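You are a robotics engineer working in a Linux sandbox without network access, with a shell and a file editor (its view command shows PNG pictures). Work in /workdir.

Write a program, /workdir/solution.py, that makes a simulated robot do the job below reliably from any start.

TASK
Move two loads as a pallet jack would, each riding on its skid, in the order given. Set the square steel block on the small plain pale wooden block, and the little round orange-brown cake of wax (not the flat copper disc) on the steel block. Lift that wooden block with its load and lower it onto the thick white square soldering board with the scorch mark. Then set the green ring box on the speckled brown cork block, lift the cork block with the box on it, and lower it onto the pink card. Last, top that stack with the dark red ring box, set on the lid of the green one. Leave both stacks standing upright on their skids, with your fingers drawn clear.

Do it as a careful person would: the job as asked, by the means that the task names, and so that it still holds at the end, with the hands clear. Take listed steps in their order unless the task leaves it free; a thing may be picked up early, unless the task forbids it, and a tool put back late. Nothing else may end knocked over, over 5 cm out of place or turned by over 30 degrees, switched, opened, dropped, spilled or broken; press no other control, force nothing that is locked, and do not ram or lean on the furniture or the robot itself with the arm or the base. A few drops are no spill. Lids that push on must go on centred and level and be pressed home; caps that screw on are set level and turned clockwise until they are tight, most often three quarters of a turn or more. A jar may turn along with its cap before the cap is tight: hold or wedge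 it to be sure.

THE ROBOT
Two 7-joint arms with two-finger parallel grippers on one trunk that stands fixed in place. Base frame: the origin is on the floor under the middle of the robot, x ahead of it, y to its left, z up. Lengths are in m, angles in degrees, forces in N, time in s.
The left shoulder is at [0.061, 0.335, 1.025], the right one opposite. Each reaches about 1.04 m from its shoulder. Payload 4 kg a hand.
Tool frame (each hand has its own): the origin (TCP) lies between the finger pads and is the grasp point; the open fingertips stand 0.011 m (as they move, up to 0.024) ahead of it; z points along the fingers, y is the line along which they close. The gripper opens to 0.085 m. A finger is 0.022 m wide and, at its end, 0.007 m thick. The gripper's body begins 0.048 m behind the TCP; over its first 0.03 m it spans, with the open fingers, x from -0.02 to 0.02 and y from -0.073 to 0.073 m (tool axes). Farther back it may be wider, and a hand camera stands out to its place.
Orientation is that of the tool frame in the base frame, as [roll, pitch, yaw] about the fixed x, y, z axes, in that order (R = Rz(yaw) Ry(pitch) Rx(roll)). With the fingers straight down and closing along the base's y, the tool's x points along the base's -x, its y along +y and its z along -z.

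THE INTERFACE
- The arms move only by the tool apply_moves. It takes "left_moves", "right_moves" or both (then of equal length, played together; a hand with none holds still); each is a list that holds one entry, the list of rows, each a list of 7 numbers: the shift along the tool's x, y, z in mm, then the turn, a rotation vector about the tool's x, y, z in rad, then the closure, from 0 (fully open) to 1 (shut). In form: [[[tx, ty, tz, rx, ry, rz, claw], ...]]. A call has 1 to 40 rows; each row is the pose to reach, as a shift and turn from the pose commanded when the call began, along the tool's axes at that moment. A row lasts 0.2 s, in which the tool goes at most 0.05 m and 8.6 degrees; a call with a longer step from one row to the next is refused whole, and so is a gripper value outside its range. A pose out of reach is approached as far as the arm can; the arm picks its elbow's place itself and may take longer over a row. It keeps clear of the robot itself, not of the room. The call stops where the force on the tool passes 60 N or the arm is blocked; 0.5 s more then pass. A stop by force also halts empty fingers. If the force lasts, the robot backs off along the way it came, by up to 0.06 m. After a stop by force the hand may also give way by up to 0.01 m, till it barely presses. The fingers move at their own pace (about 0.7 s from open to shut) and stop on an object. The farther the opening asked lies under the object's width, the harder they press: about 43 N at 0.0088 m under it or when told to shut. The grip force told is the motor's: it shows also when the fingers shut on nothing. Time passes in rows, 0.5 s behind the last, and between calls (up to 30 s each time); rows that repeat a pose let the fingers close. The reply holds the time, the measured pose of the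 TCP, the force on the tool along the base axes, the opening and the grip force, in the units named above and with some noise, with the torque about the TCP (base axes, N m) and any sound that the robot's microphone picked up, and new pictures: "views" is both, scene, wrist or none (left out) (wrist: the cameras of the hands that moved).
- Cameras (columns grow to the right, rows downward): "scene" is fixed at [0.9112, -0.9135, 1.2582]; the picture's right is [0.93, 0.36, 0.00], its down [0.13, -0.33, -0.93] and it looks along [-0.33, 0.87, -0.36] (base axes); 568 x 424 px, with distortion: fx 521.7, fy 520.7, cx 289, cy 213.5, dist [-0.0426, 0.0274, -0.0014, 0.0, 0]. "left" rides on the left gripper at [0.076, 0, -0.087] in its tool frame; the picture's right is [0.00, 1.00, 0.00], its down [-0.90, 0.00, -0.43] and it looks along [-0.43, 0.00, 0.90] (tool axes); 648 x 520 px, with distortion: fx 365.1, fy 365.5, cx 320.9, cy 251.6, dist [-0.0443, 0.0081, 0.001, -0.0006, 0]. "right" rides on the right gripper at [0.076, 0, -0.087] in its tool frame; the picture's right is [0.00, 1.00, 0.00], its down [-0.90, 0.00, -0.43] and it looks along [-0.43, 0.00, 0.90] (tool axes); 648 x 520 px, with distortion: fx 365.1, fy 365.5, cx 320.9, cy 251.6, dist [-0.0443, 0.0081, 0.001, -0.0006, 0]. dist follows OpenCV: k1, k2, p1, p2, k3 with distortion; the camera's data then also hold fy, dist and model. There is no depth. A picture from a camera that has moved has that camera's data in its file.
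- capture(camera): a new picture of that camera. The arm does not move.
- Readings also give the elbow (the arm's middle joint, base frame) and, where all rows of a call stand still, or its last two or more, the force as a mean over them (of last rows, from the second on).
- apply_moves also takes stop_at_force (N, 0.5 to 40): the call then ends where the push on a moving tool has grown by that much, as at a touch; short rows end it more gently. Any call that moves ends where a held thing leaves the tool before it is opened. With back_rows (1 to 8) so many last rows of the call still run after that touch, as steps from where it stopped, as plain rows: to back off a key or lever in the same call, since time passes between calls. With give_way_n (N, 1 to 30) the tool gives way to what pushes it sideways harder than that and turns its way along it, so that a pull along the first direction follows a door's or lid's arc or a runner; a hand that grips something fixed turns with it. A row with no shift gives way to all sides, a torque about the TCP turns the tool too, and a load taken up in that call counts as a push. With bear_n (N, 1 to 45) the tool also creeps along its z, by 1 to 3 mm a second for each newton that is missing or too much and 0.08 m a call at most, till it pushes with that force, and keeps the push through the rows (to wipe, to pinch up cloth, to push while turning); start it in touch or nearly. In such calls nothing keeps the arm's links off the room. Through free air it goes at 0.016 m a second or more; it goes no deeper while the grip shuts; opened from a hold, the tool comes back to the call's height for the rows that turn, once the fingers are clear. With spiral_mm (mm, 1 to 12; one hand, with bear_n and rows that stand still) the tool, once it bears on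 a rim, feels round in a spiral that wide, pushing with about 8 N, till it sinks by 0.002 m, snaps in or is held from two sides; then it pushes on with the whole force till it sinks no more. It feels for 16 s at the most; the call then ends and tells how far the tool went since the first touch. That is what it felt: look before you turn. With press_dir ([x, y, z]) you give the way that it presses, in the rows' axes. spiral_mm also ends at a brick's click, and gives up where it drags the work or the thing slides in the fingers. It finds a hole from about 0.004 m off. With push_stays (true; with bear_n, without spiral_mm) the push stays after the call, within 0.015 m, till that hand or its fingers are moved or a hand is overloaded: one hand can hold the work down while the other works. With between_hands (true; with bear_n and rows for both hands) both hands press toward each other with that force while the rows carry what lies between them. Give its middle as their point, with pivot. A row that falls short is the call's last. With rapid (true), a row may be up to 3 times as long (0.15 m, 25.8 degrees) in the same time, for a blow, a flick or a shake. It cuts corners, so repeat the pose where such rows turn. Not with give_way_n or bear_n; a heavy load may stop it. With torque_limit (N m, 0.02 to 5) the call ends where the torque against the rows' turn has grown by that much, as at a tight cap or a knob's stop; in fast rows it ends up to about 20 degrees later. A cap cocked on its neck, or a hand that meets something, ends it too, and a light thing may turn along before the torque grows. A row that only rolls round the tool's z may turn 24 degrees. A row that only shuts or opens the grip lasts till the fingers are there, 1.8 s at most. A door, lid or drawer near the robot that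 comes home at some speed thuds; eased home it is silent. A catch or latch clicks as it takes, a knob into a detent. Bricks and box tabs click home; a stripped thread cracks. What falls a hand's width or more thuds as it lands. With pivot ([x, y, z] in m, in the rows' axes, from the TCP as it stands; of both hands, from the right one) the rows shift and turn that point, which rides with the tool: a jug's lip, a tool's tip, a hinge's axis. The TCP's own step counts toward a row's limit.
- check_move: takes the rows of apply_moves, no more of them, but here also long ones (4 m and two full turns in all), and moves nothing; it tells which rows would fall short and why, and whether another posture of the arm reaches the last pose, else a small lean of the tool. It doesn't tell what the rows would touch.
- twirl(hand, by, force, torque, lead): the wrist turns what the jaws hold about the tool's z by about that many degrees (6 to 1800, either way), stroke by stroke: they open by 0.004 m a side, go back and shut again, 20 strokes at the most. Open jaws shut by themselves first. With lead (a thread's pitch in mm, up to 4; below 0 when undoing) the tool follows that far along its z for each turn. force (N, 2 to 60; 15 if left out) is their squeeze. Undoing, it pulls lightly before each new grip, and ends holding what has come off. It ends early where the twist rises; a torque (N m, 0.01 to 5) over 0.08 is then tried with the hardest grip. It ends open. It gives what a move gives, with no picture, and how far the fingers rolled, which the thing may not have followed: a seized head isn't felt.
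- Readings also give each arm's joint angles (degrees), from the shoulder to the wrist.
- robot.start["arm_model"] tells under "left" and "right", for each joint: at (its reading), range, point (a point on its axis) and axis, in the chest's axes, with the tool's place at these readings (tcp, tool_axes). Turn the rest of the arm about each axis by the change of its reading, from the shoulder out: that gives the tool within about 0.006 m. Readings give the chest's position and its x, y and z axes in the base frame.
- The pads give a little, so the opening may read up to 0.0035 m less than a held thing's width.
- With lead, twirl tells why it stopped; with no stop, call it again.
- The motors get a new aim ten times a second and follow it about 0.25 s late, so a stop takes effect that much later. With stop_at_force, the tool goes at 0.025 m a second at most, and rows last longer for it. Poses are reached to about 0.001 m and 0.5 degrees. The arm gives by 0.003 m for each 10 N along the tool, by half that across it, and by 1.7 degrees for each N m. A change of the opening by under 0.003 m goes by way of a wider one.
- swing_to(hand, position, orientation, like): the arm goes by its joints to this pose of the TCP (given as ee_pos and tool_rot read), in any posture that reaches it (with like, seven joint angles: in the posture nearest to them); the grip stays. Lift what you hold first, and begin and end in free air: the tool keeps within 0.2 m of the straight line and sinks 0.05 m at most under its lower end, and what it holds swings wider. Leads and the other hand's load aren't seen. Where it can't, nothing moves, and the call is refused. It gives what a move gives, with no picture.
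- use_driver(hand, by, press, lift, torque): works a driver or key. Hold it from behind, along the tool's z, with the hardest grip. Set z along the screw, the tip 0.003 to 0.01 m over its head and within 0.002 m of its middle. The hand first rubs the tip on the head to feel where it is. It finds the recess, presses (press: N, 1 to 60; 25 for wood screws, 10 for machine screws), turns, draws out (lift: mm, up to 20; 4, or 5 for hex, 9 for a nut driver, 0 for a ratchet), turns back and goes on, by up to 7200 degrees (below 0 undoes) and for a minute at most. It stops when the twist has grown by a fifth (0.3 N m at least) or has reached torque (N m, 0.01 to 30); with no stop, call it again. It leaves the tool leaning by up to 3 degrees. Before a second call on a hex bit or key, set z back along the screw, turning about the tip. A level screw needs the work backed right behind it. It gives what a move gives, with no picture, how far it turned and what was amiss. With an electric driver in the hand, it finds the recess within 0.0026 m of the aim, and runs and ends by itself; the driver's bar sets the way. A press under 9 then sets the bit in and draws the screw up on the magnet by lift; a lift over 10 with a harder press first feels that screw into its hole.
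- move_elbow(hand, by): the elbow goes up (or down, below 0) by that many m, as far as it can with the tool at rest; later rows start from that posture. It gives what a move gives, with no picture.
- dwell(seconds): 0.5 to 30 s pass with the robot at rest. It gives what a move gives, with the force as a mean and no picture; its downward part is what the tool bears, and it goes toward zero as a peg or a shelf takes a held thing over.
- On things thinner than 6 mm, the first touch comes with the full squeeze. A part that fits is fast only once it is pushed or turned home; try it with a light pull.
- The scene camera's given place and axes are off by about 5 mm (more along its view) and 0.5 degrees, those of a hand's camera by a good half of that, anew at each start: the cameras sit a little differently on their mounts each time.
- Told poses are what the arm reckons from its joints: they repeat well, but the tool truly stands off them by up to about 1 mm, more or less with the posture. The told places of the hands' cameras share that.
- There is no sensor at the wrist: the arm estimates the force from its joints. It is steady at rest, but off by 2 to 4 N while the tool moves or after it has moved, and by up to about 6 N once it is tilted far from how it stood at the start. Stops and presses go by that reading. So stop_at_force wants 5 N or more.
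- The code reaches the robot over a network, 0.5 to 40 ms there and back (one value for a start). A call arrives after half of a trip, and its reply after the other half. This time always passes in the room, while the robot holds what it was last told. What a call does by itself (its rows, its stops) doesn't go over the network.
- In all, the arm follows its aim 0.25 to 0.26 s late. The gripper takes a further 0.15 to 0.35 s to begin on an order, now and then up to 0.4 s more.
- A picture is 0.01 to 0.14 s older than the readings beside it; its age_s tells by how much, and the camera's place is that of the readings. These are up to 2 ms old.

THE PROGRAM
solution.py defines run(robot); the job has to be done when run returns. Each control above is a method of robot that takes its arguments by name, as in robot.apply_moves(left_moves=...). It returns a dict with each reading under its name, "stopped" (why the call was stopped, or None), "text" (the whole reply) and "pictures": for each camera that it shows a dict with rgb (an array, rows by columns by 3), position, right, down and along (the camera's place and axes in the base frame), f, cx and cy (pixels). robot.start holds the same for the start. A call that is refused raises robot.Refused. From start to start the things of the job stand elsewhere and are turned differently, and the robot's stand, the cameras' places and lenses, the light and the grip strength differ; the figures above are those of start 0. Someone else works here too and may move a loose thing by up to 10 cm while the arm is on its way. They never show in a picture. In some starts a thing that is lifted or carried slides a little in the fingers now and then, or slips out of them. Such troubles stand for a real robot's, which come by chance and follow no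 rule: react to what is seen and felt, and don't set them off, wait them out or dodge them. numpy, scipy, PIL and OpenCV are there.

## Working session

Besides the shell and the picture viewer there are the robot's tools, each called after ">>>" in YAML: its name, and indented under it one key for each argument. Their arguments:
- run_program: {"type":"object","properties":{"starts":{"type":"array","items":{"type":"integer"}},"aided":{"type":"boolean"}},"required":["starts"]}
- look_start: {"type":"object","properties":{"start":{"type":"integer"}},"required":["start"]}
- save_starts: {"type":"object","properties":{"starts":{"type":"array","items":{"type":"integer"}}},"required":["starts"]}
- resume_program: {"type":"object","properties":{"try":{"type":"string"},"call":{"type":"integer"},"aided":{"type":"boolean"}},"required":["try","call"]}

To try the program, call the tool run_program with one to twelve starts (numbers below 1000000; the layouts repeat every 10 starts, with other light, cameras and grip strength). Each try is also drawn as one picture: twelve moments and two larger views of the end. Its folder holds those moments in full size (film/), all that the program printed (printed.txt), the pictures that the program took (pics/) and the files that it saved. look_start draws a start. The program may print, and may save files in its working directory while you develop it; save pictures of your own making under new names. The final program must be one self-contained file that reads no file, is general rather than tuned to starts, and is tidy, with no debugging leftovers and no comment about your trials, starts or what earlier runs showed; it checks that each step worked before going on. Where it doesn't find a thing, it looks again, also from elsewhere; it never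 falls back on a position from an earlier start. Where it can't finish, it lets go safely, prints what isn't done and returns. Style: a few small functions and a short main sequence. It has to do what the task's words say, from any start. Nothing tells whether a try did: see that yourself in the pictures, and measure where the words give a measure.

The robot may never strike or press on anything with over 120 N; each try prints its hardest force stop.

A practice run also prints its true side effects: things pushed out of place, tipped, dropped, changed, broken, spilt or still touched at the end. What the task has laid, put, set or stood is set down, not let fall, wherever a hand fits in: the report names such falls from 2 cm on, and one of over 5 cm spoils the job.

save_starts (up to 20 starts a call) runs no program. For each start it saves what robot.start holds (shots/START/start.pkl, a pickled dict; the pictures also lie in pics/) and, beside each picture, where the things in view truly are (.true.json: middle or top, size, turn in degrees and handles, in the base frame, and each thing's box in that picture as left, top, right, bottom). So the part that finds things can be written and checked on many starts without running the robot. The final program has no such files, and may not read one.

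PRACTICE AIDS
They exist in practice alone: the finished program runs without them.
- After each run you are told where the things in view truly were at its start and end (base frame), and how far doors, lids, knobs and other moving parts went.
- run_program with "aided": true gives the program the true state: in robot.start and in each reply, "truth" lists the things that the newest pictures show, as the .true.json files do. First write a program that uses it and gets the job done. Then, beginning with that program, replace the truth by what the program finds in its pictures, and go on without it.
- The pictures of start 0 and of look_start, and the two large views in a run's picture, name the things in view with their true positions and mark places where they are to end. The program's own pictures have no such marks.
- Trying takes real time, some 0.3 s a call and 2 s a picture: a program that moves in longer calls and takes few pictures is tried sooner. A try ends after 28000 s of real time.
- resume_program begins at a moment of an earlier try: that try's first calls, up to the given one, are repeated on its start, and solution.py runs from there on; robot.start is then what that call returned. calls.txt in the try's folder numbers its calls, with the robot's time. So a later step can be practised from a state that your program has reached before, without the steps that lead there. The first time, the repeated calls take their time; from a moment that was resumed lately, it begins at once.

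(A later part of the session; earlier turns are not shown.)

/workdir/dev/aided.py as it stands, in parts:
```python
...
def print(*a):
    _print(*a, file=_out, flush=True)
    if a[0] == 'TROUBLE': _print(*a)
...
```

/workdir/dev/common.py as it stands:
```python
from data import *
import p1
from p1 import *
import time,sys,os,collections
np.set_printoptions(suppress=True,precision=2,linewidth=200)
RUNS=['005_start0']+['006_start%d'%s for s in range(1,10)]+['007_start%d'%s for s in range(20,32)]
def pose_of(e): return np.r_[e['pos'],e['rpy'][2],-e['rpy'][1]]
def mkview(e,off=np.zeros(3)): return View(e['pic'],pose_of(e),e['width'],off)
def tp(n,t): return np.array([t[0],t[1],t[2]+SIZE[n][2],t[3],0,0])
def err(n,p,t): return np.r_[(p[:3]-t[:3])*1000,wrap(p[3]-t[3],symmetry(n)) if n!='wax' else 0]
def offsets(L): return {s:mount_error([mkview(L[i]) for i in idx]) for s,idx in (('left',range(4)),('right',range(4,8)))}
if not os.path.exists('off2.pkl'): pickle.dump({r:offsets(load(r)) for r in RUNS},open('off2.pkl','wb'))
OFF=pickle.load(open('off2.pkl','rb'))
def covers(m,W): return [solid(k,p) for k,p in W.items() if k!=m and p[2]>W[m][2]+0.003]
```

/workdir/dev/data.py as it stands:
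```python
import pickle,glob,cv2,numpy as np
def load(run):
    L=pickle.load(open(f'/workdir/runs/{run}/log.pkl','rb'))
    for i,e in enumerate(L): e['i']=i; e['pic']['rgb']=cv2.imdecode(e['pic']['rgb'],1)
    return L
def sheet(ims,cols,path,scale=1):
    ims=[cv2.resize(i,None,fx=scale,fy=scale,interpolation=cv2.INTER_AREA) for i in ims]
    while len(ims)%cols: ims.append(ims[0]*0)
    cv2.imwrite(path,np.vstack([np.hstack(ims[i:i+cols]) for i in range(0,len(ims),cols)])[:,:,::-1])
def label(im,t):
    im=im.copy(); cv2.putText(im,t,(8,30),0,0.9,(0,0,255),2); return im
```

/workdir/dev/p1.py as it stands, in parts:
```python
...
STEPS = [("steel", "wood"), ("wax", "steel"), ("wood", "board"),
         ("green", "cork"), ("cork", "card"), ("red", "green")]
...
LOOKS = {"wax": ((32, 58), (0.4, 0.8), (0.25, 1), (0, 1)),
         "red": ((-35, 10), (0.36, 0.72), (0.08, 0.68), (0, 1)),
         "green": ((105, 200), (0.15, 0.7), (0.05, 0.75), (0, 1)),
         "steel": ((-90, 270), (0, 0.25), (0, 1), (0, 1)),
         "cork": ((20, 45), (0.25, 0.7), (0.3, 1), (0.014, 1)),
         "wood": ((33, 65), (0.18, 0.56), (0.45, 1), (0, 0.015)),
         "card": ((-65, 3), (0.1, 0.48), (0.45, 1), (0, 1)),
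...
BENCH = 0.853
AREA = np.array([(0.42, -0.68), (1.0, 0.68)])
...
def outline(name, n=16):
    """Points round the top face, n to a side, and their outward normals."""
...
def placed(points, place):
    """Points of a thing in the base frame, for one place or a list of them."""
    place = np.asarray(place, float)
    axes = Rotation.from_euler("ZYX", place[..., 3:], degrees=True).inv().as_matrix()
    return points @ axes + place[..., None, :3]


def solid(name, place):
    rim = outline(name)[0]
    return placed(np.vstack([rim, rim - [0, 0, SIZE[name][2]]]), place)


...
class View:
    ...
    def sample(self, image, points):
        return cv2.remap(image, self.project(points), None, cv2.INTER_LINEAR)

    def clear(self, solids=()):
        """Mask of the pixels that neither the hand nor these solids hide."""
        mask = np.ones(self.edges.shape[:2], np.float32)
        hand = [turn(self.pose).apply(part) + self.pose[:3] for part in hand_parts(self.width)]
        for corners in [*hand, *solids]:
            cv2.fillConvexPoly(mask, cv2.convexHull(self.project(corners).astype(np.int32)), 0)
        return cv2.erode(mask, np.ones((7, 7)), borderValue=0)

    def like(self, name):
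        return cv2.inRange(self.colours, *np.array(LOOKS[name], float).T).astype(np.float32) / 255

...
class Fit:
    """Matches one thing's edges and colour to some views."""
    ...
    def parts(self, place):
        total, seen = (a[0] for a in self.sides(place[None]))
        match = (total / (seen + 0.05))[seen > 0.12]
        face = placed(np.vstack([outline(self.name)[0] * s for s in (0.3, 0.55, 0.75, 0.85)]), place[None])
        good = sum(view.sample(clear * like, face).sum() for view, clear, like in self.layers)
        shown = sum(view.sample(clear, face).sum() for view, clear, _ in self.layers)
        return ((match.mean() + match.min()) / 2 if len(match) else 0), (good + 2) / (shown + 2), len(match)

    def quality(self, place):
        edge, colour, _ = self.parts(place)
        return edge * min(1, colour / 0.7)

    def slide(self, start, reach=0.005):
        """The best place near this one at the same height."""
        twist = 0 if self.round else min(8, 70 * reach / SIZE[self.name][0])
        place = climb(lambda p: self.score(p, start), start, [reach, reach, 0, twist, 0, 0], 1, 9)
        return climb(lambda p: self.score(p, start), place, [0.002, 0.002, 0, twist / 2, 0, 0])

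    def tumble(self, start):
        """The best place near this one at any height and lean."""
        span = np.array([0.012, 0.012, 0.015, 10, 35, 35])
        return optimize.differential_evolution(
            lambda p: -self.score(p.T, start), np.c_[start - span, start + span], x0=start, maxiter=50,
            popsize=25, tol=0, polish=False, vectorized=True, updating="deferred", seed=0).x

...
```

```bash
cd /workdir/dev && cat > ev4.py <<'E'
from common import *
NEXT=dict(STEPS); BASE={b:a for a,b in STEPS}
MARK={'wood':['steel'],'cork':['green']}
rng=np.random.default_rng(0)
R=collections.defaultdict(list)
for run in RUNS[int(sys.argv[1])::2]:
    L=load(run)
    for e in L[8:]:
        stage,*n=e['tag'].split()
        if stage in('survey','after','lifted','left'): continue
        n=n[0]; W={k:tp(k,v) for k,v in e['all'].items()}
        if any(v[4]>8 for v in e['all'].values()): continue
        if any(t['name']=='green ring box lid' and t['now']>5 for t in e['raw']): continue
        v=mkview(e,OFF[run][e['side']])
        names=[n] if stage in('over','low') else MARK.get(n,[n])+([NEXT[n]] if stage=='check' else [])+(['wax'] if n=='wood' and stage in('high','check') else [])
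        for m in names:
            T=W[m]
            if stage in('hover','around') and np.linalg.norm(T[:2]-e['pos'][:2])>0.02: continue
            if stage in('over','low') and np.linalg.norm(T[:2]-W[BASE[m]][:2])>0.02: continue
            f=Fit(m,[v],covers(m,W))
            p=f.slide(T+np.r_[rng.uniform(-.002,.002,2),0,rng.uniform(-1.5,1.5),0,0])
            neg=[]
            for _ in range(3):
                a=rng.uniform(0,6.28); d=rng.uniform(0.02,0.08)
                neg.append(f.quality(f.slide(T+[d*np.cos(a),d*np.sin(a),0,0,0,0])))
            ee=err(m,p,T); h=np.radians(e['rpy'][2])
            R[stage,n,m].append([ee[0]*np.cos(h)+ee[1]*np.sin(h),-ee[0]*np.sin(h)+ee[1]*np.cos(h),ee[3],f.quality(p),*f.parts(p),max(neg),RUNS.index(run),e['i']])
pickle.dump(dict(R),open('ev4_%s.pkl'%sys.argv[1],'wb'))
E
cat > ev4s.py <<'E'
import pickle,numpy as np
np.set_printoptions(suppress=True,precision=2,linewidth=200)
A,B=[pickle.load(open('ev4_%d.pkl'%i,'rb')) for i in(0,1)]
for k in A:
    r=np.array(A[k]+B[k]); w=r[r[:,3].argmin()]
    print('%-20s'%' '.join(k),'err',np.abs(r[:,:3]).max(0).round(1),'bias %4.1f'%r[:,0].mean(),'q',np.percentile(r[:,3],[0,10,50]),'col %.2f'%r[:,5].min(),'sides %d'%r[:,6].min(),'neg',np.percentile(r[:,7],[90,100]),w[8:].astype(int))
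E
export OMP_NUM_THREADS=1; python ev4.py 0 & python ev4.py 1; wait; python ev4s.py
```

```text
high steel steel     err [1.4 1.2 0.9] bias -0.1 q [0.42 0.52 0.56] col 1.00 sides 4 neg [0.1  0.15] [4 8]
hover steel steel    err [1.3 0.9 0.9] bias -0.3 q [0.44 0.47 0.53] col 0.72 sides 4 neg [0.12 0.15] [19 12]
around steel steel   err [2.3 1.1 0.9] bias -0.5 q [0.45 0.46 0.5 ] col 0.64 sides 4 neg [0.19 0.21] [19 13]
over wood wood       err [3.6 3.9 2.4] bias  0.7 q [0.04 0.04 0.16] col 0.05 sides 1 neg [0.2  0.31] [10 15]
low wood wood        err [4.1 3.7 2.3] bias  1.4 q [0.06 0.07 0.17] col 0.08 sides 3 neg [0.16 0.18] [16 13]
check steel steel    err [1.1 1.8 0.6] bias -0.1 q [0.36 0.42 0.58] col 1.00 sides 4 neg [0.11 0.15] [11 15]
check steel wood     err [3.9 4.8 0.8] bias -0.0 q [0.02 0.03 0.11] col 0.04 sides 4 neg [0.03 0.08] [21 15]
high wax wax         err [1.1 1.6 0. ] bias -0.0 q [0.29 0.32 0.45] col 0.96 sides 4 neg [0.06 0.06] [12 30]
hover wax wax        err [1.3 1.3 0. ] bias -0.3 q [0.12 0.16 0.28] col 0.93 sides 4 neg [0.08 0.11] [12 31]
around wax wax       err [4.9 2.7 0. ] bias -0.3 q [0.12 0.18 0.26] col 0.71 sides 4 neg [0.14 0.71] [ 7 18]
over steel steel     err [1.9 1.3 1.7] bias -0.4 q [0.29 0.33 0.55] col 0.51 sides 3 neg [0.22 0.29] [ 4 20]
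low steel steel      err [2.1 1.1 1.6] bias -0.5 q [0.33 0.35 0.54] col 0.85 sides 4 neg [0.26 0.43] [ 1 21]
check wax wax        err [1.4 1.5 0. ] bias -0.2 q [0.5  0.52 0.61] col 0.86 sides 4 neg [0.05 0.06] [ 3 23]
check wax steel      err [1.5 1.8 1. ] bias -0.1 q [0.52 0.56 0.64] col 0.97 sides 4 neg [0.15 0.3 ] [ 4 23]
high wood steel      err [1.9 2.3 1.2] bias -0.1 q [0.38 0.49 0.59] col 1.00 sides 4 neg [0.14 0.21] [ 0 24]
high wood wax        err [2. 2. 0.] bias -0.5 q [0.57 0.66 0.72] col 0.90 sides 4 neg [0.04 0.04] [ 4 24]
hover wood steel     err [1.3 2.6 1.2] bias -0.3 q [0.38 0.44 0.56] col 1.00 sides 4 neg [0.11 0.15] [14 25]
around wood steel    err [1.3 2.6 1.3] bias -0.2 q [0.39 0.43 0.52] col 0.99 sides 4 neg [0.16 0.68] [16 26]
over board board     err [2.3 1.  0.5] bias -0.7 q [0.66 0.75 0.82] col 0.77 sides 3 neg [0.22 0.25] [ 0 28]
low board board      err [3.2 1.5 0.8] bias -0.4 q [0.61 0.71 0.83] col 0.80 sides 3 neg [0.31 0.39] [ 0 29]
check wood steel     err [1.6 5.1 1. ] bias -0.3 q [0.45 0.51 0.57] col 1.00 sides 4 neg [0.09 0.15] [ 1 31]
check wood board     err [1.9 1.3 0.5] bias -0.5 q [0.46 0.77 0.88] col 0.89 sides 3 neg [0.26 0.38] [ 3 31]
check wood wax       err [1.5 1.4 0. ] bias -0.4 q [0.77 0.79 0.83] col 1.00 sides 4 neg [0.   0.01] [ 4 31]
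high green green     err [1.5 1.6 1.2] bias -0.2 q [0.56 0.6  0.69] col 1.00 sides 4 neg [0.03 0.1 ] [ 6 32]
hover green green    err [1.9 1.5 0.8] bias -0.8 q [0.42 0.49 0.6 ] col 0.97 sides 4 neg [0.1  0.12] [16 33]
around green green   err [3.4 1.3 1. ] bias -1.6 q [0.34 0.41 0.52] col 0.89 sides 4 neg [0.02 0.03] [16 34]
over cork cork       err [3.1 5.3 2.3] bias  1.0 q [0.26 0.28 0.36] col 0.99 sides 3 neg [0.14 0.57] [14 36]
low cork cork        err [3.9 3.5 3. ] bias  1.2 q [0.17 0.26 0.35] col 0.87 sides 3 neg [0.21 0.28] [16 37]
check green green    err [2.1 1.9 0.6] bias -0.1 q [0.56 0.58 0.66] col 1.00 sides 4 neg [0.1  0.11] [ 5 42]
check green cork     err [3.7 3.9 1.8] bias  0.4 q [0.23 0.25 0.33] col 0.95 sides 4 neg [0.16 0.24] [21 39]
high cork green      err [1.9 1.3 0.9] bias -0.4 q [0.52 0.58 0.65] col 1.00 sides 4 neg [0.06 0.12] [ 2 40]
hover cork green     err [1.9 1.1 0.6] bias -0.9 q [0.49 0.53 0.62] col 0.95 sides 4 neg [0.07 0.13] [ 6 41]
around cork green    err [3.4 1.4 1.2] bias -1.3 q [0.04 0.1  0.33] col 0.12 sides 3 neg [0.18 0.22] [ 2 42]
over card card       err [1.7 1.8 1.3] bias  0.1 q [0.   0.   0.79] col 1.00 sides 0 neg [0.2  0.57] [ 0 44]
low card card        err [1.7 2.6 4. ] bias  0.2 q [0.   0.57 0.8 ] col 1.00 sides 0 neg [0.16 0.4 ] [19 48]
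check cork green     err [1.7 1.3 0.9] bias -0.4 q [0.48 0.52 0.6 ] col 0.97 sides 4 neg [0.08 0.14] [ 6 47]
check cork card      err [1.6 2.6 1.1] bias  0.5 q [0.57 0.65 0.77] col 1.00 sides 2 neg [0.01 0.02] [17 50]
high red red         err [2.  1.5 1.2] bias -0.2 q [0.49 0.56 0.62] col 1.00 sides 4 neg [0.03 0.08] [ 7 48]
hover red red        err [2.3 2.  1.2] bias -1.0 q [0.47 0.49 0.54] col 0.98 sides 4 neg [0.09 0.17] [ 6 49]
around red red       err [3.1 2.5 1.4] bias -1.8 q [0.36 0.39 0.47] col 0.81 sides 4 neg [0.13 0.32] [ 5 53]
over green green     err [3.4 2.4 1.5] bias  0.5 q [0.   0.   0.44] col 1.00 sides 0 neg [0.12 0.32] [20 52]
low green green      err [3.2 2.2 1.4] bias  0.1 q [0.   0.   0.46] col 1.00 sides 0 neg [0.04 0.09] [ 0 53]
check red red        err [1.8 1.7 1.1] bias -0.2 q [0.42 0.45 0.54] col 1.00 sides 4 neg [0.15 0.17] [ 2 55]
check red green      err [4.8 8.7 3.5] bias  0.3 q [0. 0. 0.] col 0.65 sides 0 neg [0.   0.04] [ 0 55]
```

```bash
cd /workdir/dev && cat > t1.py <<'E'
from common import *
ims=[]
for run in RUNS[::2]:
    L=load(run)
    for e in L[8:]:
        if e['tag'] in('over wood','check steel','high wood'):
            W={k:tp(k,v) for k,v in e['all'].items()}
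            v=mkview(e,OFF[run][e['side']]); f=Fit('wood',[v],covers('wood',W)); T=W['wood']
            face = placed(np.vstack([outline('wood')[0] * s for s in (0.3, 0.55, 0.75, 0.85)]), T[None])
            ok=v.sample(f.layers[0][1],face)[0]>0.9
            c=v.sample(v.colours,face)[0][ok]
            p=f.slide(T)
            if len(c): print(run,e['tag'],len(c),np.percentile(c,[10,90],axis=0).T.ravel().round(3),np.round(f.parts(p),2),err('wood',p,T))
E
python t1.py
```

```text
005_start0 over wood 38 [38.9  40.68  0.45  0.5   0.39  0.64  0.01  0.03] [0.52 0.1  3.  ] [ 0.   -0.75  0.   -1.75]
005_start0 check steel 47 [39.31 40.79  0.38  0.42  0.48  0.81  0.03  0.04] [0.52 0.04 4.  ] [-0.5  -1.25  0.   -0.66]
005_start0 high wood 51 [40.04 42.88  0.39  0.43  0.57  0.88  0.01  0.04] [0.57 0.28 4.  ] [-1.25  1.13  0.   -0.77]
006_start2 over wood 39 [38.04 39.44  0.4   0.43  0.63  0.85  0.01  0.04] [0.42 0.27 3.  ] [-0.87 -0.25  0.    0.66]
006_start2 check steel 43 [37.13 39.21  0.36  0.42  0.47  0.85  0.01  0.05] [0.52 0.11 4.  ] [-0.13 -0.5   0.   -0.66]
006_start2 high wood 39 [38.17 40.31  0.37  0.42  0.57  0.87  0.01  0.03] [0.62 0.58 4.  ] [ 0.62 -1.5   0.   -0.11]
006_start4 over wood 18 [36.18 37.96  0.48  0.54  0.49  0.83  0.03  0.06] [0.45 0.12 3.  ] [-0.25  0.37  0.    0.77]
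006_start4 check steel 36 [36.73 38.2   0.45  0.49  0.64  0.85  0.01  0.04] [0.52 0.19 4.  ] [-0.88  1.    0.    0.44]
006_start4 high wood 50 [35.99 38.68  0.45  0.51  0.45  0.85  0.01  0.11] [0.49 0.25 4.  ] [ 0.37 -1.5   0.   -0.33]
006_start6 over wood 17 [40.44 42.07  0.4   0.49  0.4   0.67  0.03  0.05] [0.58 0.1  3.  ] [ 0.62  0.88  0.   -0.77]
006_start6 check steel 40 [40.41 42.54  0.36  0.46  0.36  0.73  0.02  0.1 ] [0.52 0.08 4.  ] [-0.12  0.37  0.   -0.11]
006_start6 high wood 50 [40.29 42.7   0.4   0.48  0.34  0.54  0.01  0.06] [0.36 0.25 4.  ] [-0.87  1.37  0.    0.33]
006_start8 over wood 17 [43.27 44.95  0.37  0.44  0.44  0.72  0.03  0.04] [0.59 0.1  3.  ] [0.13 0.12 0.   0.33]
006_start8 check steel 40 [44.33 45.37  0.33  0.4   0.48  0.71  0.02  0.06] [0.54 0.12 4.  ] [ 0.12  0.37  0.   -0.66]
006_start8 high wood 50 [43.95 47.12  0.34  0.39  0.43  0.77  0.01  0.05] [0.6  0.28 4.  ] [ 0.5  -1.12  0.   -0.44]
007_start20 over wood 36 [42.23 44.33  0.44  0.49  0.43  0.62  0.01  0.05] [0.35 0.08 3.  ] [-0.5   0.62  0.    0.44]
007_start20 check steel 35 [42.94 44.07  0.41  0.45  0.57  0.67  0.02  0.04] [0.59 0.28 4.  ] [ 0.62  0.87  0.   -0.55]
007_start20 high wood 50 [39.09 46.13  0.41  0.48  0.8   1.    0.01  0.03] [0.64 0.38 4.  ] [-1.25 -1.25  0.   -0.66]
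007_start22 over wood 221 [40.4  41.55  0.45  0.49  0.55  0.67  0.    0.04] [0.57 0.71 4.  ] [-0.38 -0.12  0.   -0.11]
007_start22 over wood 41 [39.58 41.66  0.46  0.51  0.47  0.67  0.01  0.03] [0.55 0.59 3.  ] [-0.38 -0.75  0.    0.98]
007_start22 check steel 38 [40.09 41.42  0.41  0.47  0.45  0.77  0.02  0.04] [0.55 0.06 4.  ] [ 0.5  -0.38  0.    0.  ]
007_start22 high wood 50 [40.34 41.87  0.41  0.47  0.5   0.69  0.01  0.07] [0.63 0.32 4.  ] [0.37 0.75 0.   0.  ]
007_start24 check steel 43 [42.92 44.44  0.35  0.39  0.57  0.78  0.02  0.05] [0.57 0.22 4.  ] [-0.38  1.62  0.    0.55]
007_start24 high wood 50 [39.64 42.14  0.36  0.4   0.44  0.77  0.01  0.11] [0.29 0.24 4.  ] [ 2.87 -2.38  0.    0.55]
007_start26 over wood 1 [34.27 34.27  0.57  0.57  0.56  0.56  0.03  0.03] [0.56 0.1  3.  ] [ 1.    1.25  0.   -0.77]
007_start26 check steel 40 [33.53 35.34  0.44  0.55  0.41  0.83  0.01  0.08] [0.53 0.28 4.  ] [ 0.12  0.75  0.   -0.22]
007_start26 high wood 50 [33.12 34.28  0.48  0.55  0.46  0.7   0.01  0.06] [0.42 0.17 4.  ] [0.87 0.5  0.   0.66]
007_start28 over wood 18 [40.67 42.49  0.42  0.47  0.48  0.75  0.03  0.05] [0.58 0.1  3.  ] [ 0.5   0.37  0.   -1.31]
007_start28 check steel 47 [40.7  42.55  0.38  0.43  0.53  0.78  0.02  0.06] [0.47 0.14 4.  ] [-1.5   0.12  0.   -0.22]
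007_start28 high wood 51 [44.77 46.36  0.36  0.39  0.6   0.83  0.01  0.04] [0.56 0.3  4.  ] [-0.5  -0.12  0.   -0.55]
007_start30 over wood 36 [40.88 43.46  0.37  0.42  0.45  0.69  0.01  0.05] [0.46 0.13 3.  ] [-1.75 -0.12  0.    0.88]
007_start30 check steel 36 [42.38 43.45  0.32  0.35  0.6   0.75  0.01  0.04] [0.61 0.17 4.  ] [-0.87 -0.12  0.   -0.33]
007_start30 high wood 50 [38.86 41.05  0.36  0.4   0.71  0.87  0.01  0.04] [0.66 0.33 4.  ] [ 0.62 -0.37  0.   -0.55]
```

```bash
cd /workdir/dev && sed -i 's/"wood": ((33, 65), (0.18, 0.56), (0.45, 1), (0, 0.015))/"wood": ((28, 65), (0.18, 0.65), (0.25, 1), (0, 1))/' p1.py && cat > t2.py <<'E'
from common import *
LOOKS['bench']=((28,65),(0.25,0.9),(0.3,1),(0,1))
LOOKS['glare']=((-90,270),(0,0.25),(0.94,1),(0,1))
LOOKS['slate']=((-90,270),(0,0.25),(0.12,0.56),(0,1))
CELL=0.004
ims=[]
for run in RUNS[10:22]:
    L=load(run); off=OFF[run]
    vs=[mkview(e,off[e['side']]) for e in L[:8]]
    W={k:tp(k,v) for k,v in L[7]['all'].items()}
    x,y=np.meshgrid(*[np.arange(a,b,CELL) for a,b in AREA.T],indexing='ij')
    g=np.dstack([x,y,0*x+BENCH])
    sol=[solid(k,p) for k,p in W.items()]
    votes=np.zeros(x.shape+(4,))
    for v in vs:
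        c=v.clear(sol)
        votes+=np.dstack([v.sample(c*v.like(k),g) for k in('bench','slate','glare')]+[v.sample(c,g)])
    n=votes[...,3]+1e-3
    im=np.dstack([votes[...,0]/n,votes[...,1]/n,votes[...,2]/n])*255
    im[n<0.3]=(255,255,255)
    ims.append(im[::-1,::-1].astype(np.uint8))
sheet(ims,3,'a.png',1.9)
E
python t2.py
```

```text
(no output)
```

View /workdir/dev/a.png

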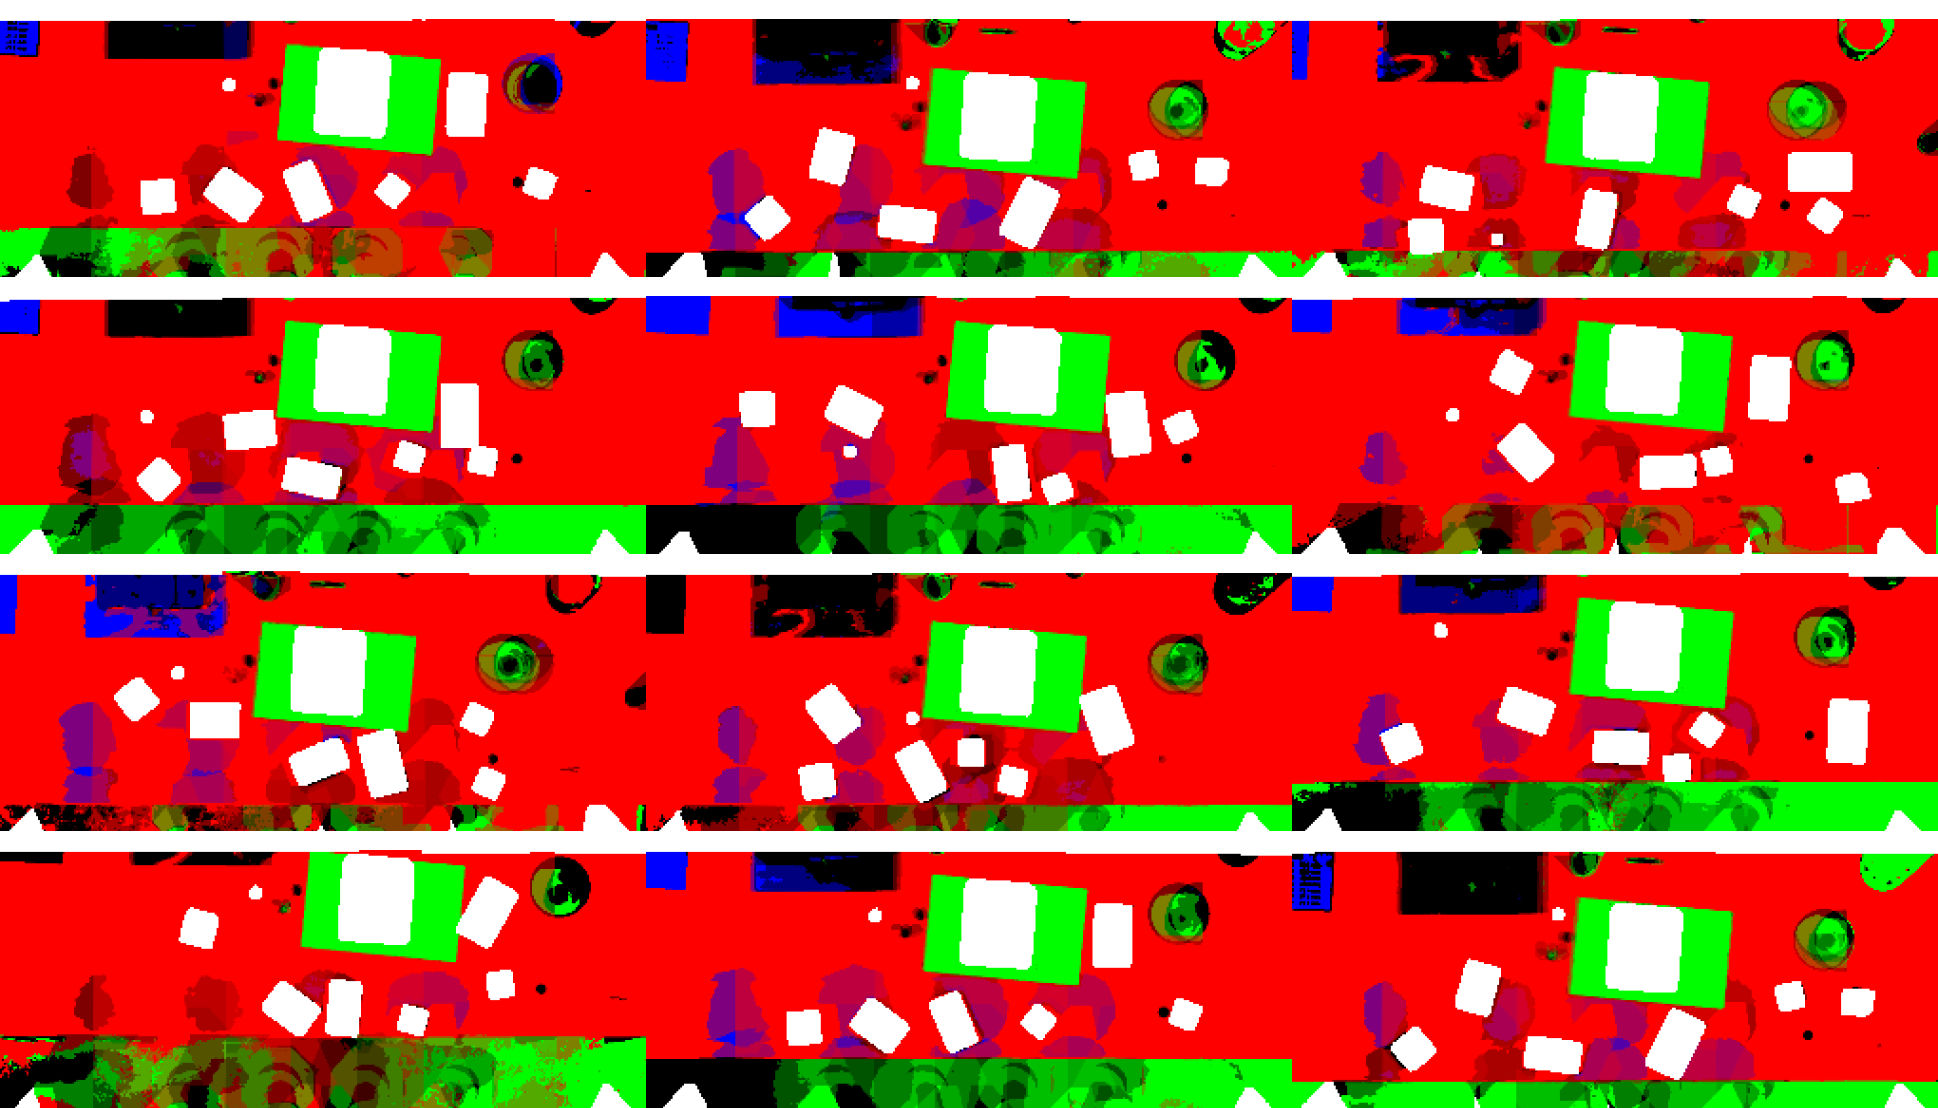

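```bash
cd /workdir/dev && cat > t3.py <<'E'
from common import *
def show(run,m,tags):
    L=load(run)
    for e in L[8:]:
        if e['tag'] in tags:
            W={k:tp(k,v) for k,v in e['all'].items()}
            v=mkview(e,OFF[run][e['side']]); f=Fit(m,[v],covers(m,W)); T=W[m]
            p=f.slide(T); t=f.tumble(T)
            print(run[4:],e['tag'],'flat %.2f'%f.quality(p),err(m,p,T),'free %.2f'%f.quality(t),err(m,t,T),t[4:],e['all'][m][4])
show('007_start20','green',['check green','high cork','check cork','left green'])
show('007_start22','steel',['after','high steel'])
R=[]
for run in RUNS:
    L=load(run)
    for e in L[8:]:
        if e['tag'] in('check red','check green'):
            m=e['tag'].split()[1]
            W={k:tp(k,v) for k,v in e['all'].items()}
            v=mkview(e,OFF[run][e['side']]); f=Fit(m,[v],covers(m,W)); T=W[m]
            t=f.tumble(T); R.append((np.hypot(*t[4:]),1000*(t[2]-T[2])))
print(np.array(R).T.round())
E
python t3.py
sed -i "s/        for m in names:/        if n in MARK and stage not in('over','low'): names.append(n)\n        if stage=='low': continue\n        for m in names:/" ev4.py
export OMP_NUM_THREADS=1; python ev4.py 0 & python ev4.py 1; wait; python ev4s.py | grep -E "wood wood|cork cork|steel wood"
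python - <<'E'
import pickle,numpy as np
np.set_printoptions(suppress=True,precision=2,linewidth=200)
A,B=[pickle.load(open('/workdir/dev/ev4_%d.pkl'%i,'rb')) for i in(0,1)]
for k in [('over','card','card'),('over','green','green')]:
    r=np.array(A[k]+B[k]); print(k,r[:,3],r[:,6])
E
```

```text
start20 left green flat 0.15 [-0.37 -2.75  0.   -1.97] free 0.35 [-1.55  1.53  7.48  1.9 ] [3.68 6.53] 0.0
start20 check green flat 0.13 [0.38 1.5  0.   0.44] free 0.48 [-2.04  0.35 12.75  2.99] [8.31 3.39] 0.0
start20 high cork flat 0.14 [ 0.25 -2.25  0.   -2.41] free 0.56 [-2.12 -1.29 14.84 -0.36] [ 0.19 -3.24] 0.0
start20 check cork flat 0.22 [-5.5  -0.88  0.   -1.09] free 0.58 [-1.91  0.15 13.44  0.09] [ 0.37 -3.79] 0.0
start22 high steel flat 0.50 [1.37 0.25 0.   0.  ] free 0.56 [ 0.54 -0.12 -2.94 -0.33] [ 3.47 -0.16] 0.0
start22 after flat 0.60 [0.62 0.   0.   0.17] free 0.76 [ 0.38  1.12 -2.37  0.21] [-2.63  0.77] 0.0
start22 high steel flat 0.53 [0.87 0.25 0.   0.34] free 0.68 [-0.14  0.16 -5.5   0.02] [ 1.49 -8.23] 0.0
start22 after flat 0.36 [ 2.5  -3.87  0.   -1.03] free 0.56 [ 0.39  2.48 -0.04 -0.95] [-16.86   1.27] 16.0
start22 high steel flat 0.41 [ 0.63 -3.62  0.   -0.85] free 0.71 [-1.58  2.68 -4.69  0.  ] [-15.23  -0.07] 16.0
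start22 after flat 0.43 [ 1.25 -3.75  0.   -0.17] free 0.69 [-0.58  2.4  -5.35  0.36] [-14.66  -0.68] 16.0
start22 high steel flat 0.39 [ 1. -4.  0.  0.] free 0.73 [-1.17  2.6  -5.28  0.27] [-13.95  -0.2 ] 16.0
start22 after flat 0.00 [0. 0. 0. 0.] free 0.00 [0. 0. 0. 0.] [0. 0.] 0.0
[[ 1.  7.  1.  5.  3.  5.  2.  3.  3.  1.  3.  2.  4.  6.  2.  4.  2.  3.  3.  7.  9.  2.  2.  7.  2.  3.  1.  4.  1.  1.  2.  2.  3.  5.  1.  5.  1.  3.  2.  5.  1.  9.  3.  4.]
 [ 0. -5. -1.  3.  2.  2. -1. -3.  1.  4. -0.  2. -1.  4. -0.  0. -1.  1. -2.  3. 13.  3. -0.  6.  0.  1. -0. -6. -0.  1. -0.  4.  0.  2.  1.  3.  0.  3. -0.  2. -1. -4. -1.  1.]]
over wood wood       err [3.9 2.7 2.6] bias  0.8 q [0.26 0.42 0.56] col 1.00 sides 1 neg [0.31 0.55] [14 12]
check steel wood     err [4.2 3.7 0.9] bias  0.3 q [0.24 0.3  0.52] col 1.00 sides 4 neg [0.08 0.26] [ 3 15]
high wood wood       err [1.9 4.2 0.8] bias -0.6 q [0.26 0.29 0.57] col 1.00 sides 4 neg [0.08 0.11] [13 30]
hover wood wood      err [1.5 4.2 0.8] bias -0.7 q [0.21 0.29 0.51] col 1.00 sides 4 neg [0.21 0.39] [ 3 25]
around wood wood     err [2.  2.2 4.3] bias -0.2 q [0.07 0.15 0.35] col 0.15 sides 1 neg [0.13 0.51] [13 32]
check wood wood      err [1.8 2.8 0.7] bias -0.5 q [0.29 0.46 0.55] col 1.00 sides 4 neg [0.12 0.16] [ 3 31]
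over cork cork       err [4.4 1.9 2.4] bias  1.5 q [0.26 0.28 0.36] col 0.99 sides 3 neg [0.18 0.21] [21 36]
high cork cork       err [2.4 4.  3.5] bias -0.0 q [0.06 0.16 0.29] col 0.82 sides 4 neg [0.09 0.22] [ 8 40]
hover cork cork      err [3.8 4.3 2.7] bias -0.1 q [0.16 0.17 0.33] col 0.79 sides 3 neg [0.15 0.18] [ 9 41]
around cork cork     err [4.1 1.9 1.9] bias  1.2 q [0.17 0.19 0.31] col 0.79 sides 3 neg [0.12 0.6 ] [13 51]
check cork cork      err [3.9 4.  1.3] bias  0.4 q [0.19 0.2  0.27] col 0.65 sides 3 neg [0.1  0.21] [21 47]
('over', 'card', 'card') [0.   0.63 0.83 0.61 0.87 0.87 0.84 0.79 0.88 0.   0.88 0.88 0.   0.86 0.   0.59 0.85 0.   0.83 0.   0.62] [0. 3. 1. 2. 1. 1. 1. 1. 1. 0. 1. 1. 0. 1. 0. 1. 1. 0. 1. 0. 1.]
('over', 'green', 'green') [0.   0.44 0.54 0.44 0.5  0.46 0.54 0.43 0.29 0.   0.39 0.45 0.7  0.37 0.   0.45 0.48 0.   0.43 0.   0.47] [0. 3. 1. 3. 3. 3. 1. 3. 3. 0. 3. 1. 1. 1. 0. 3. 1. 0. 3. 0. 2.]
```

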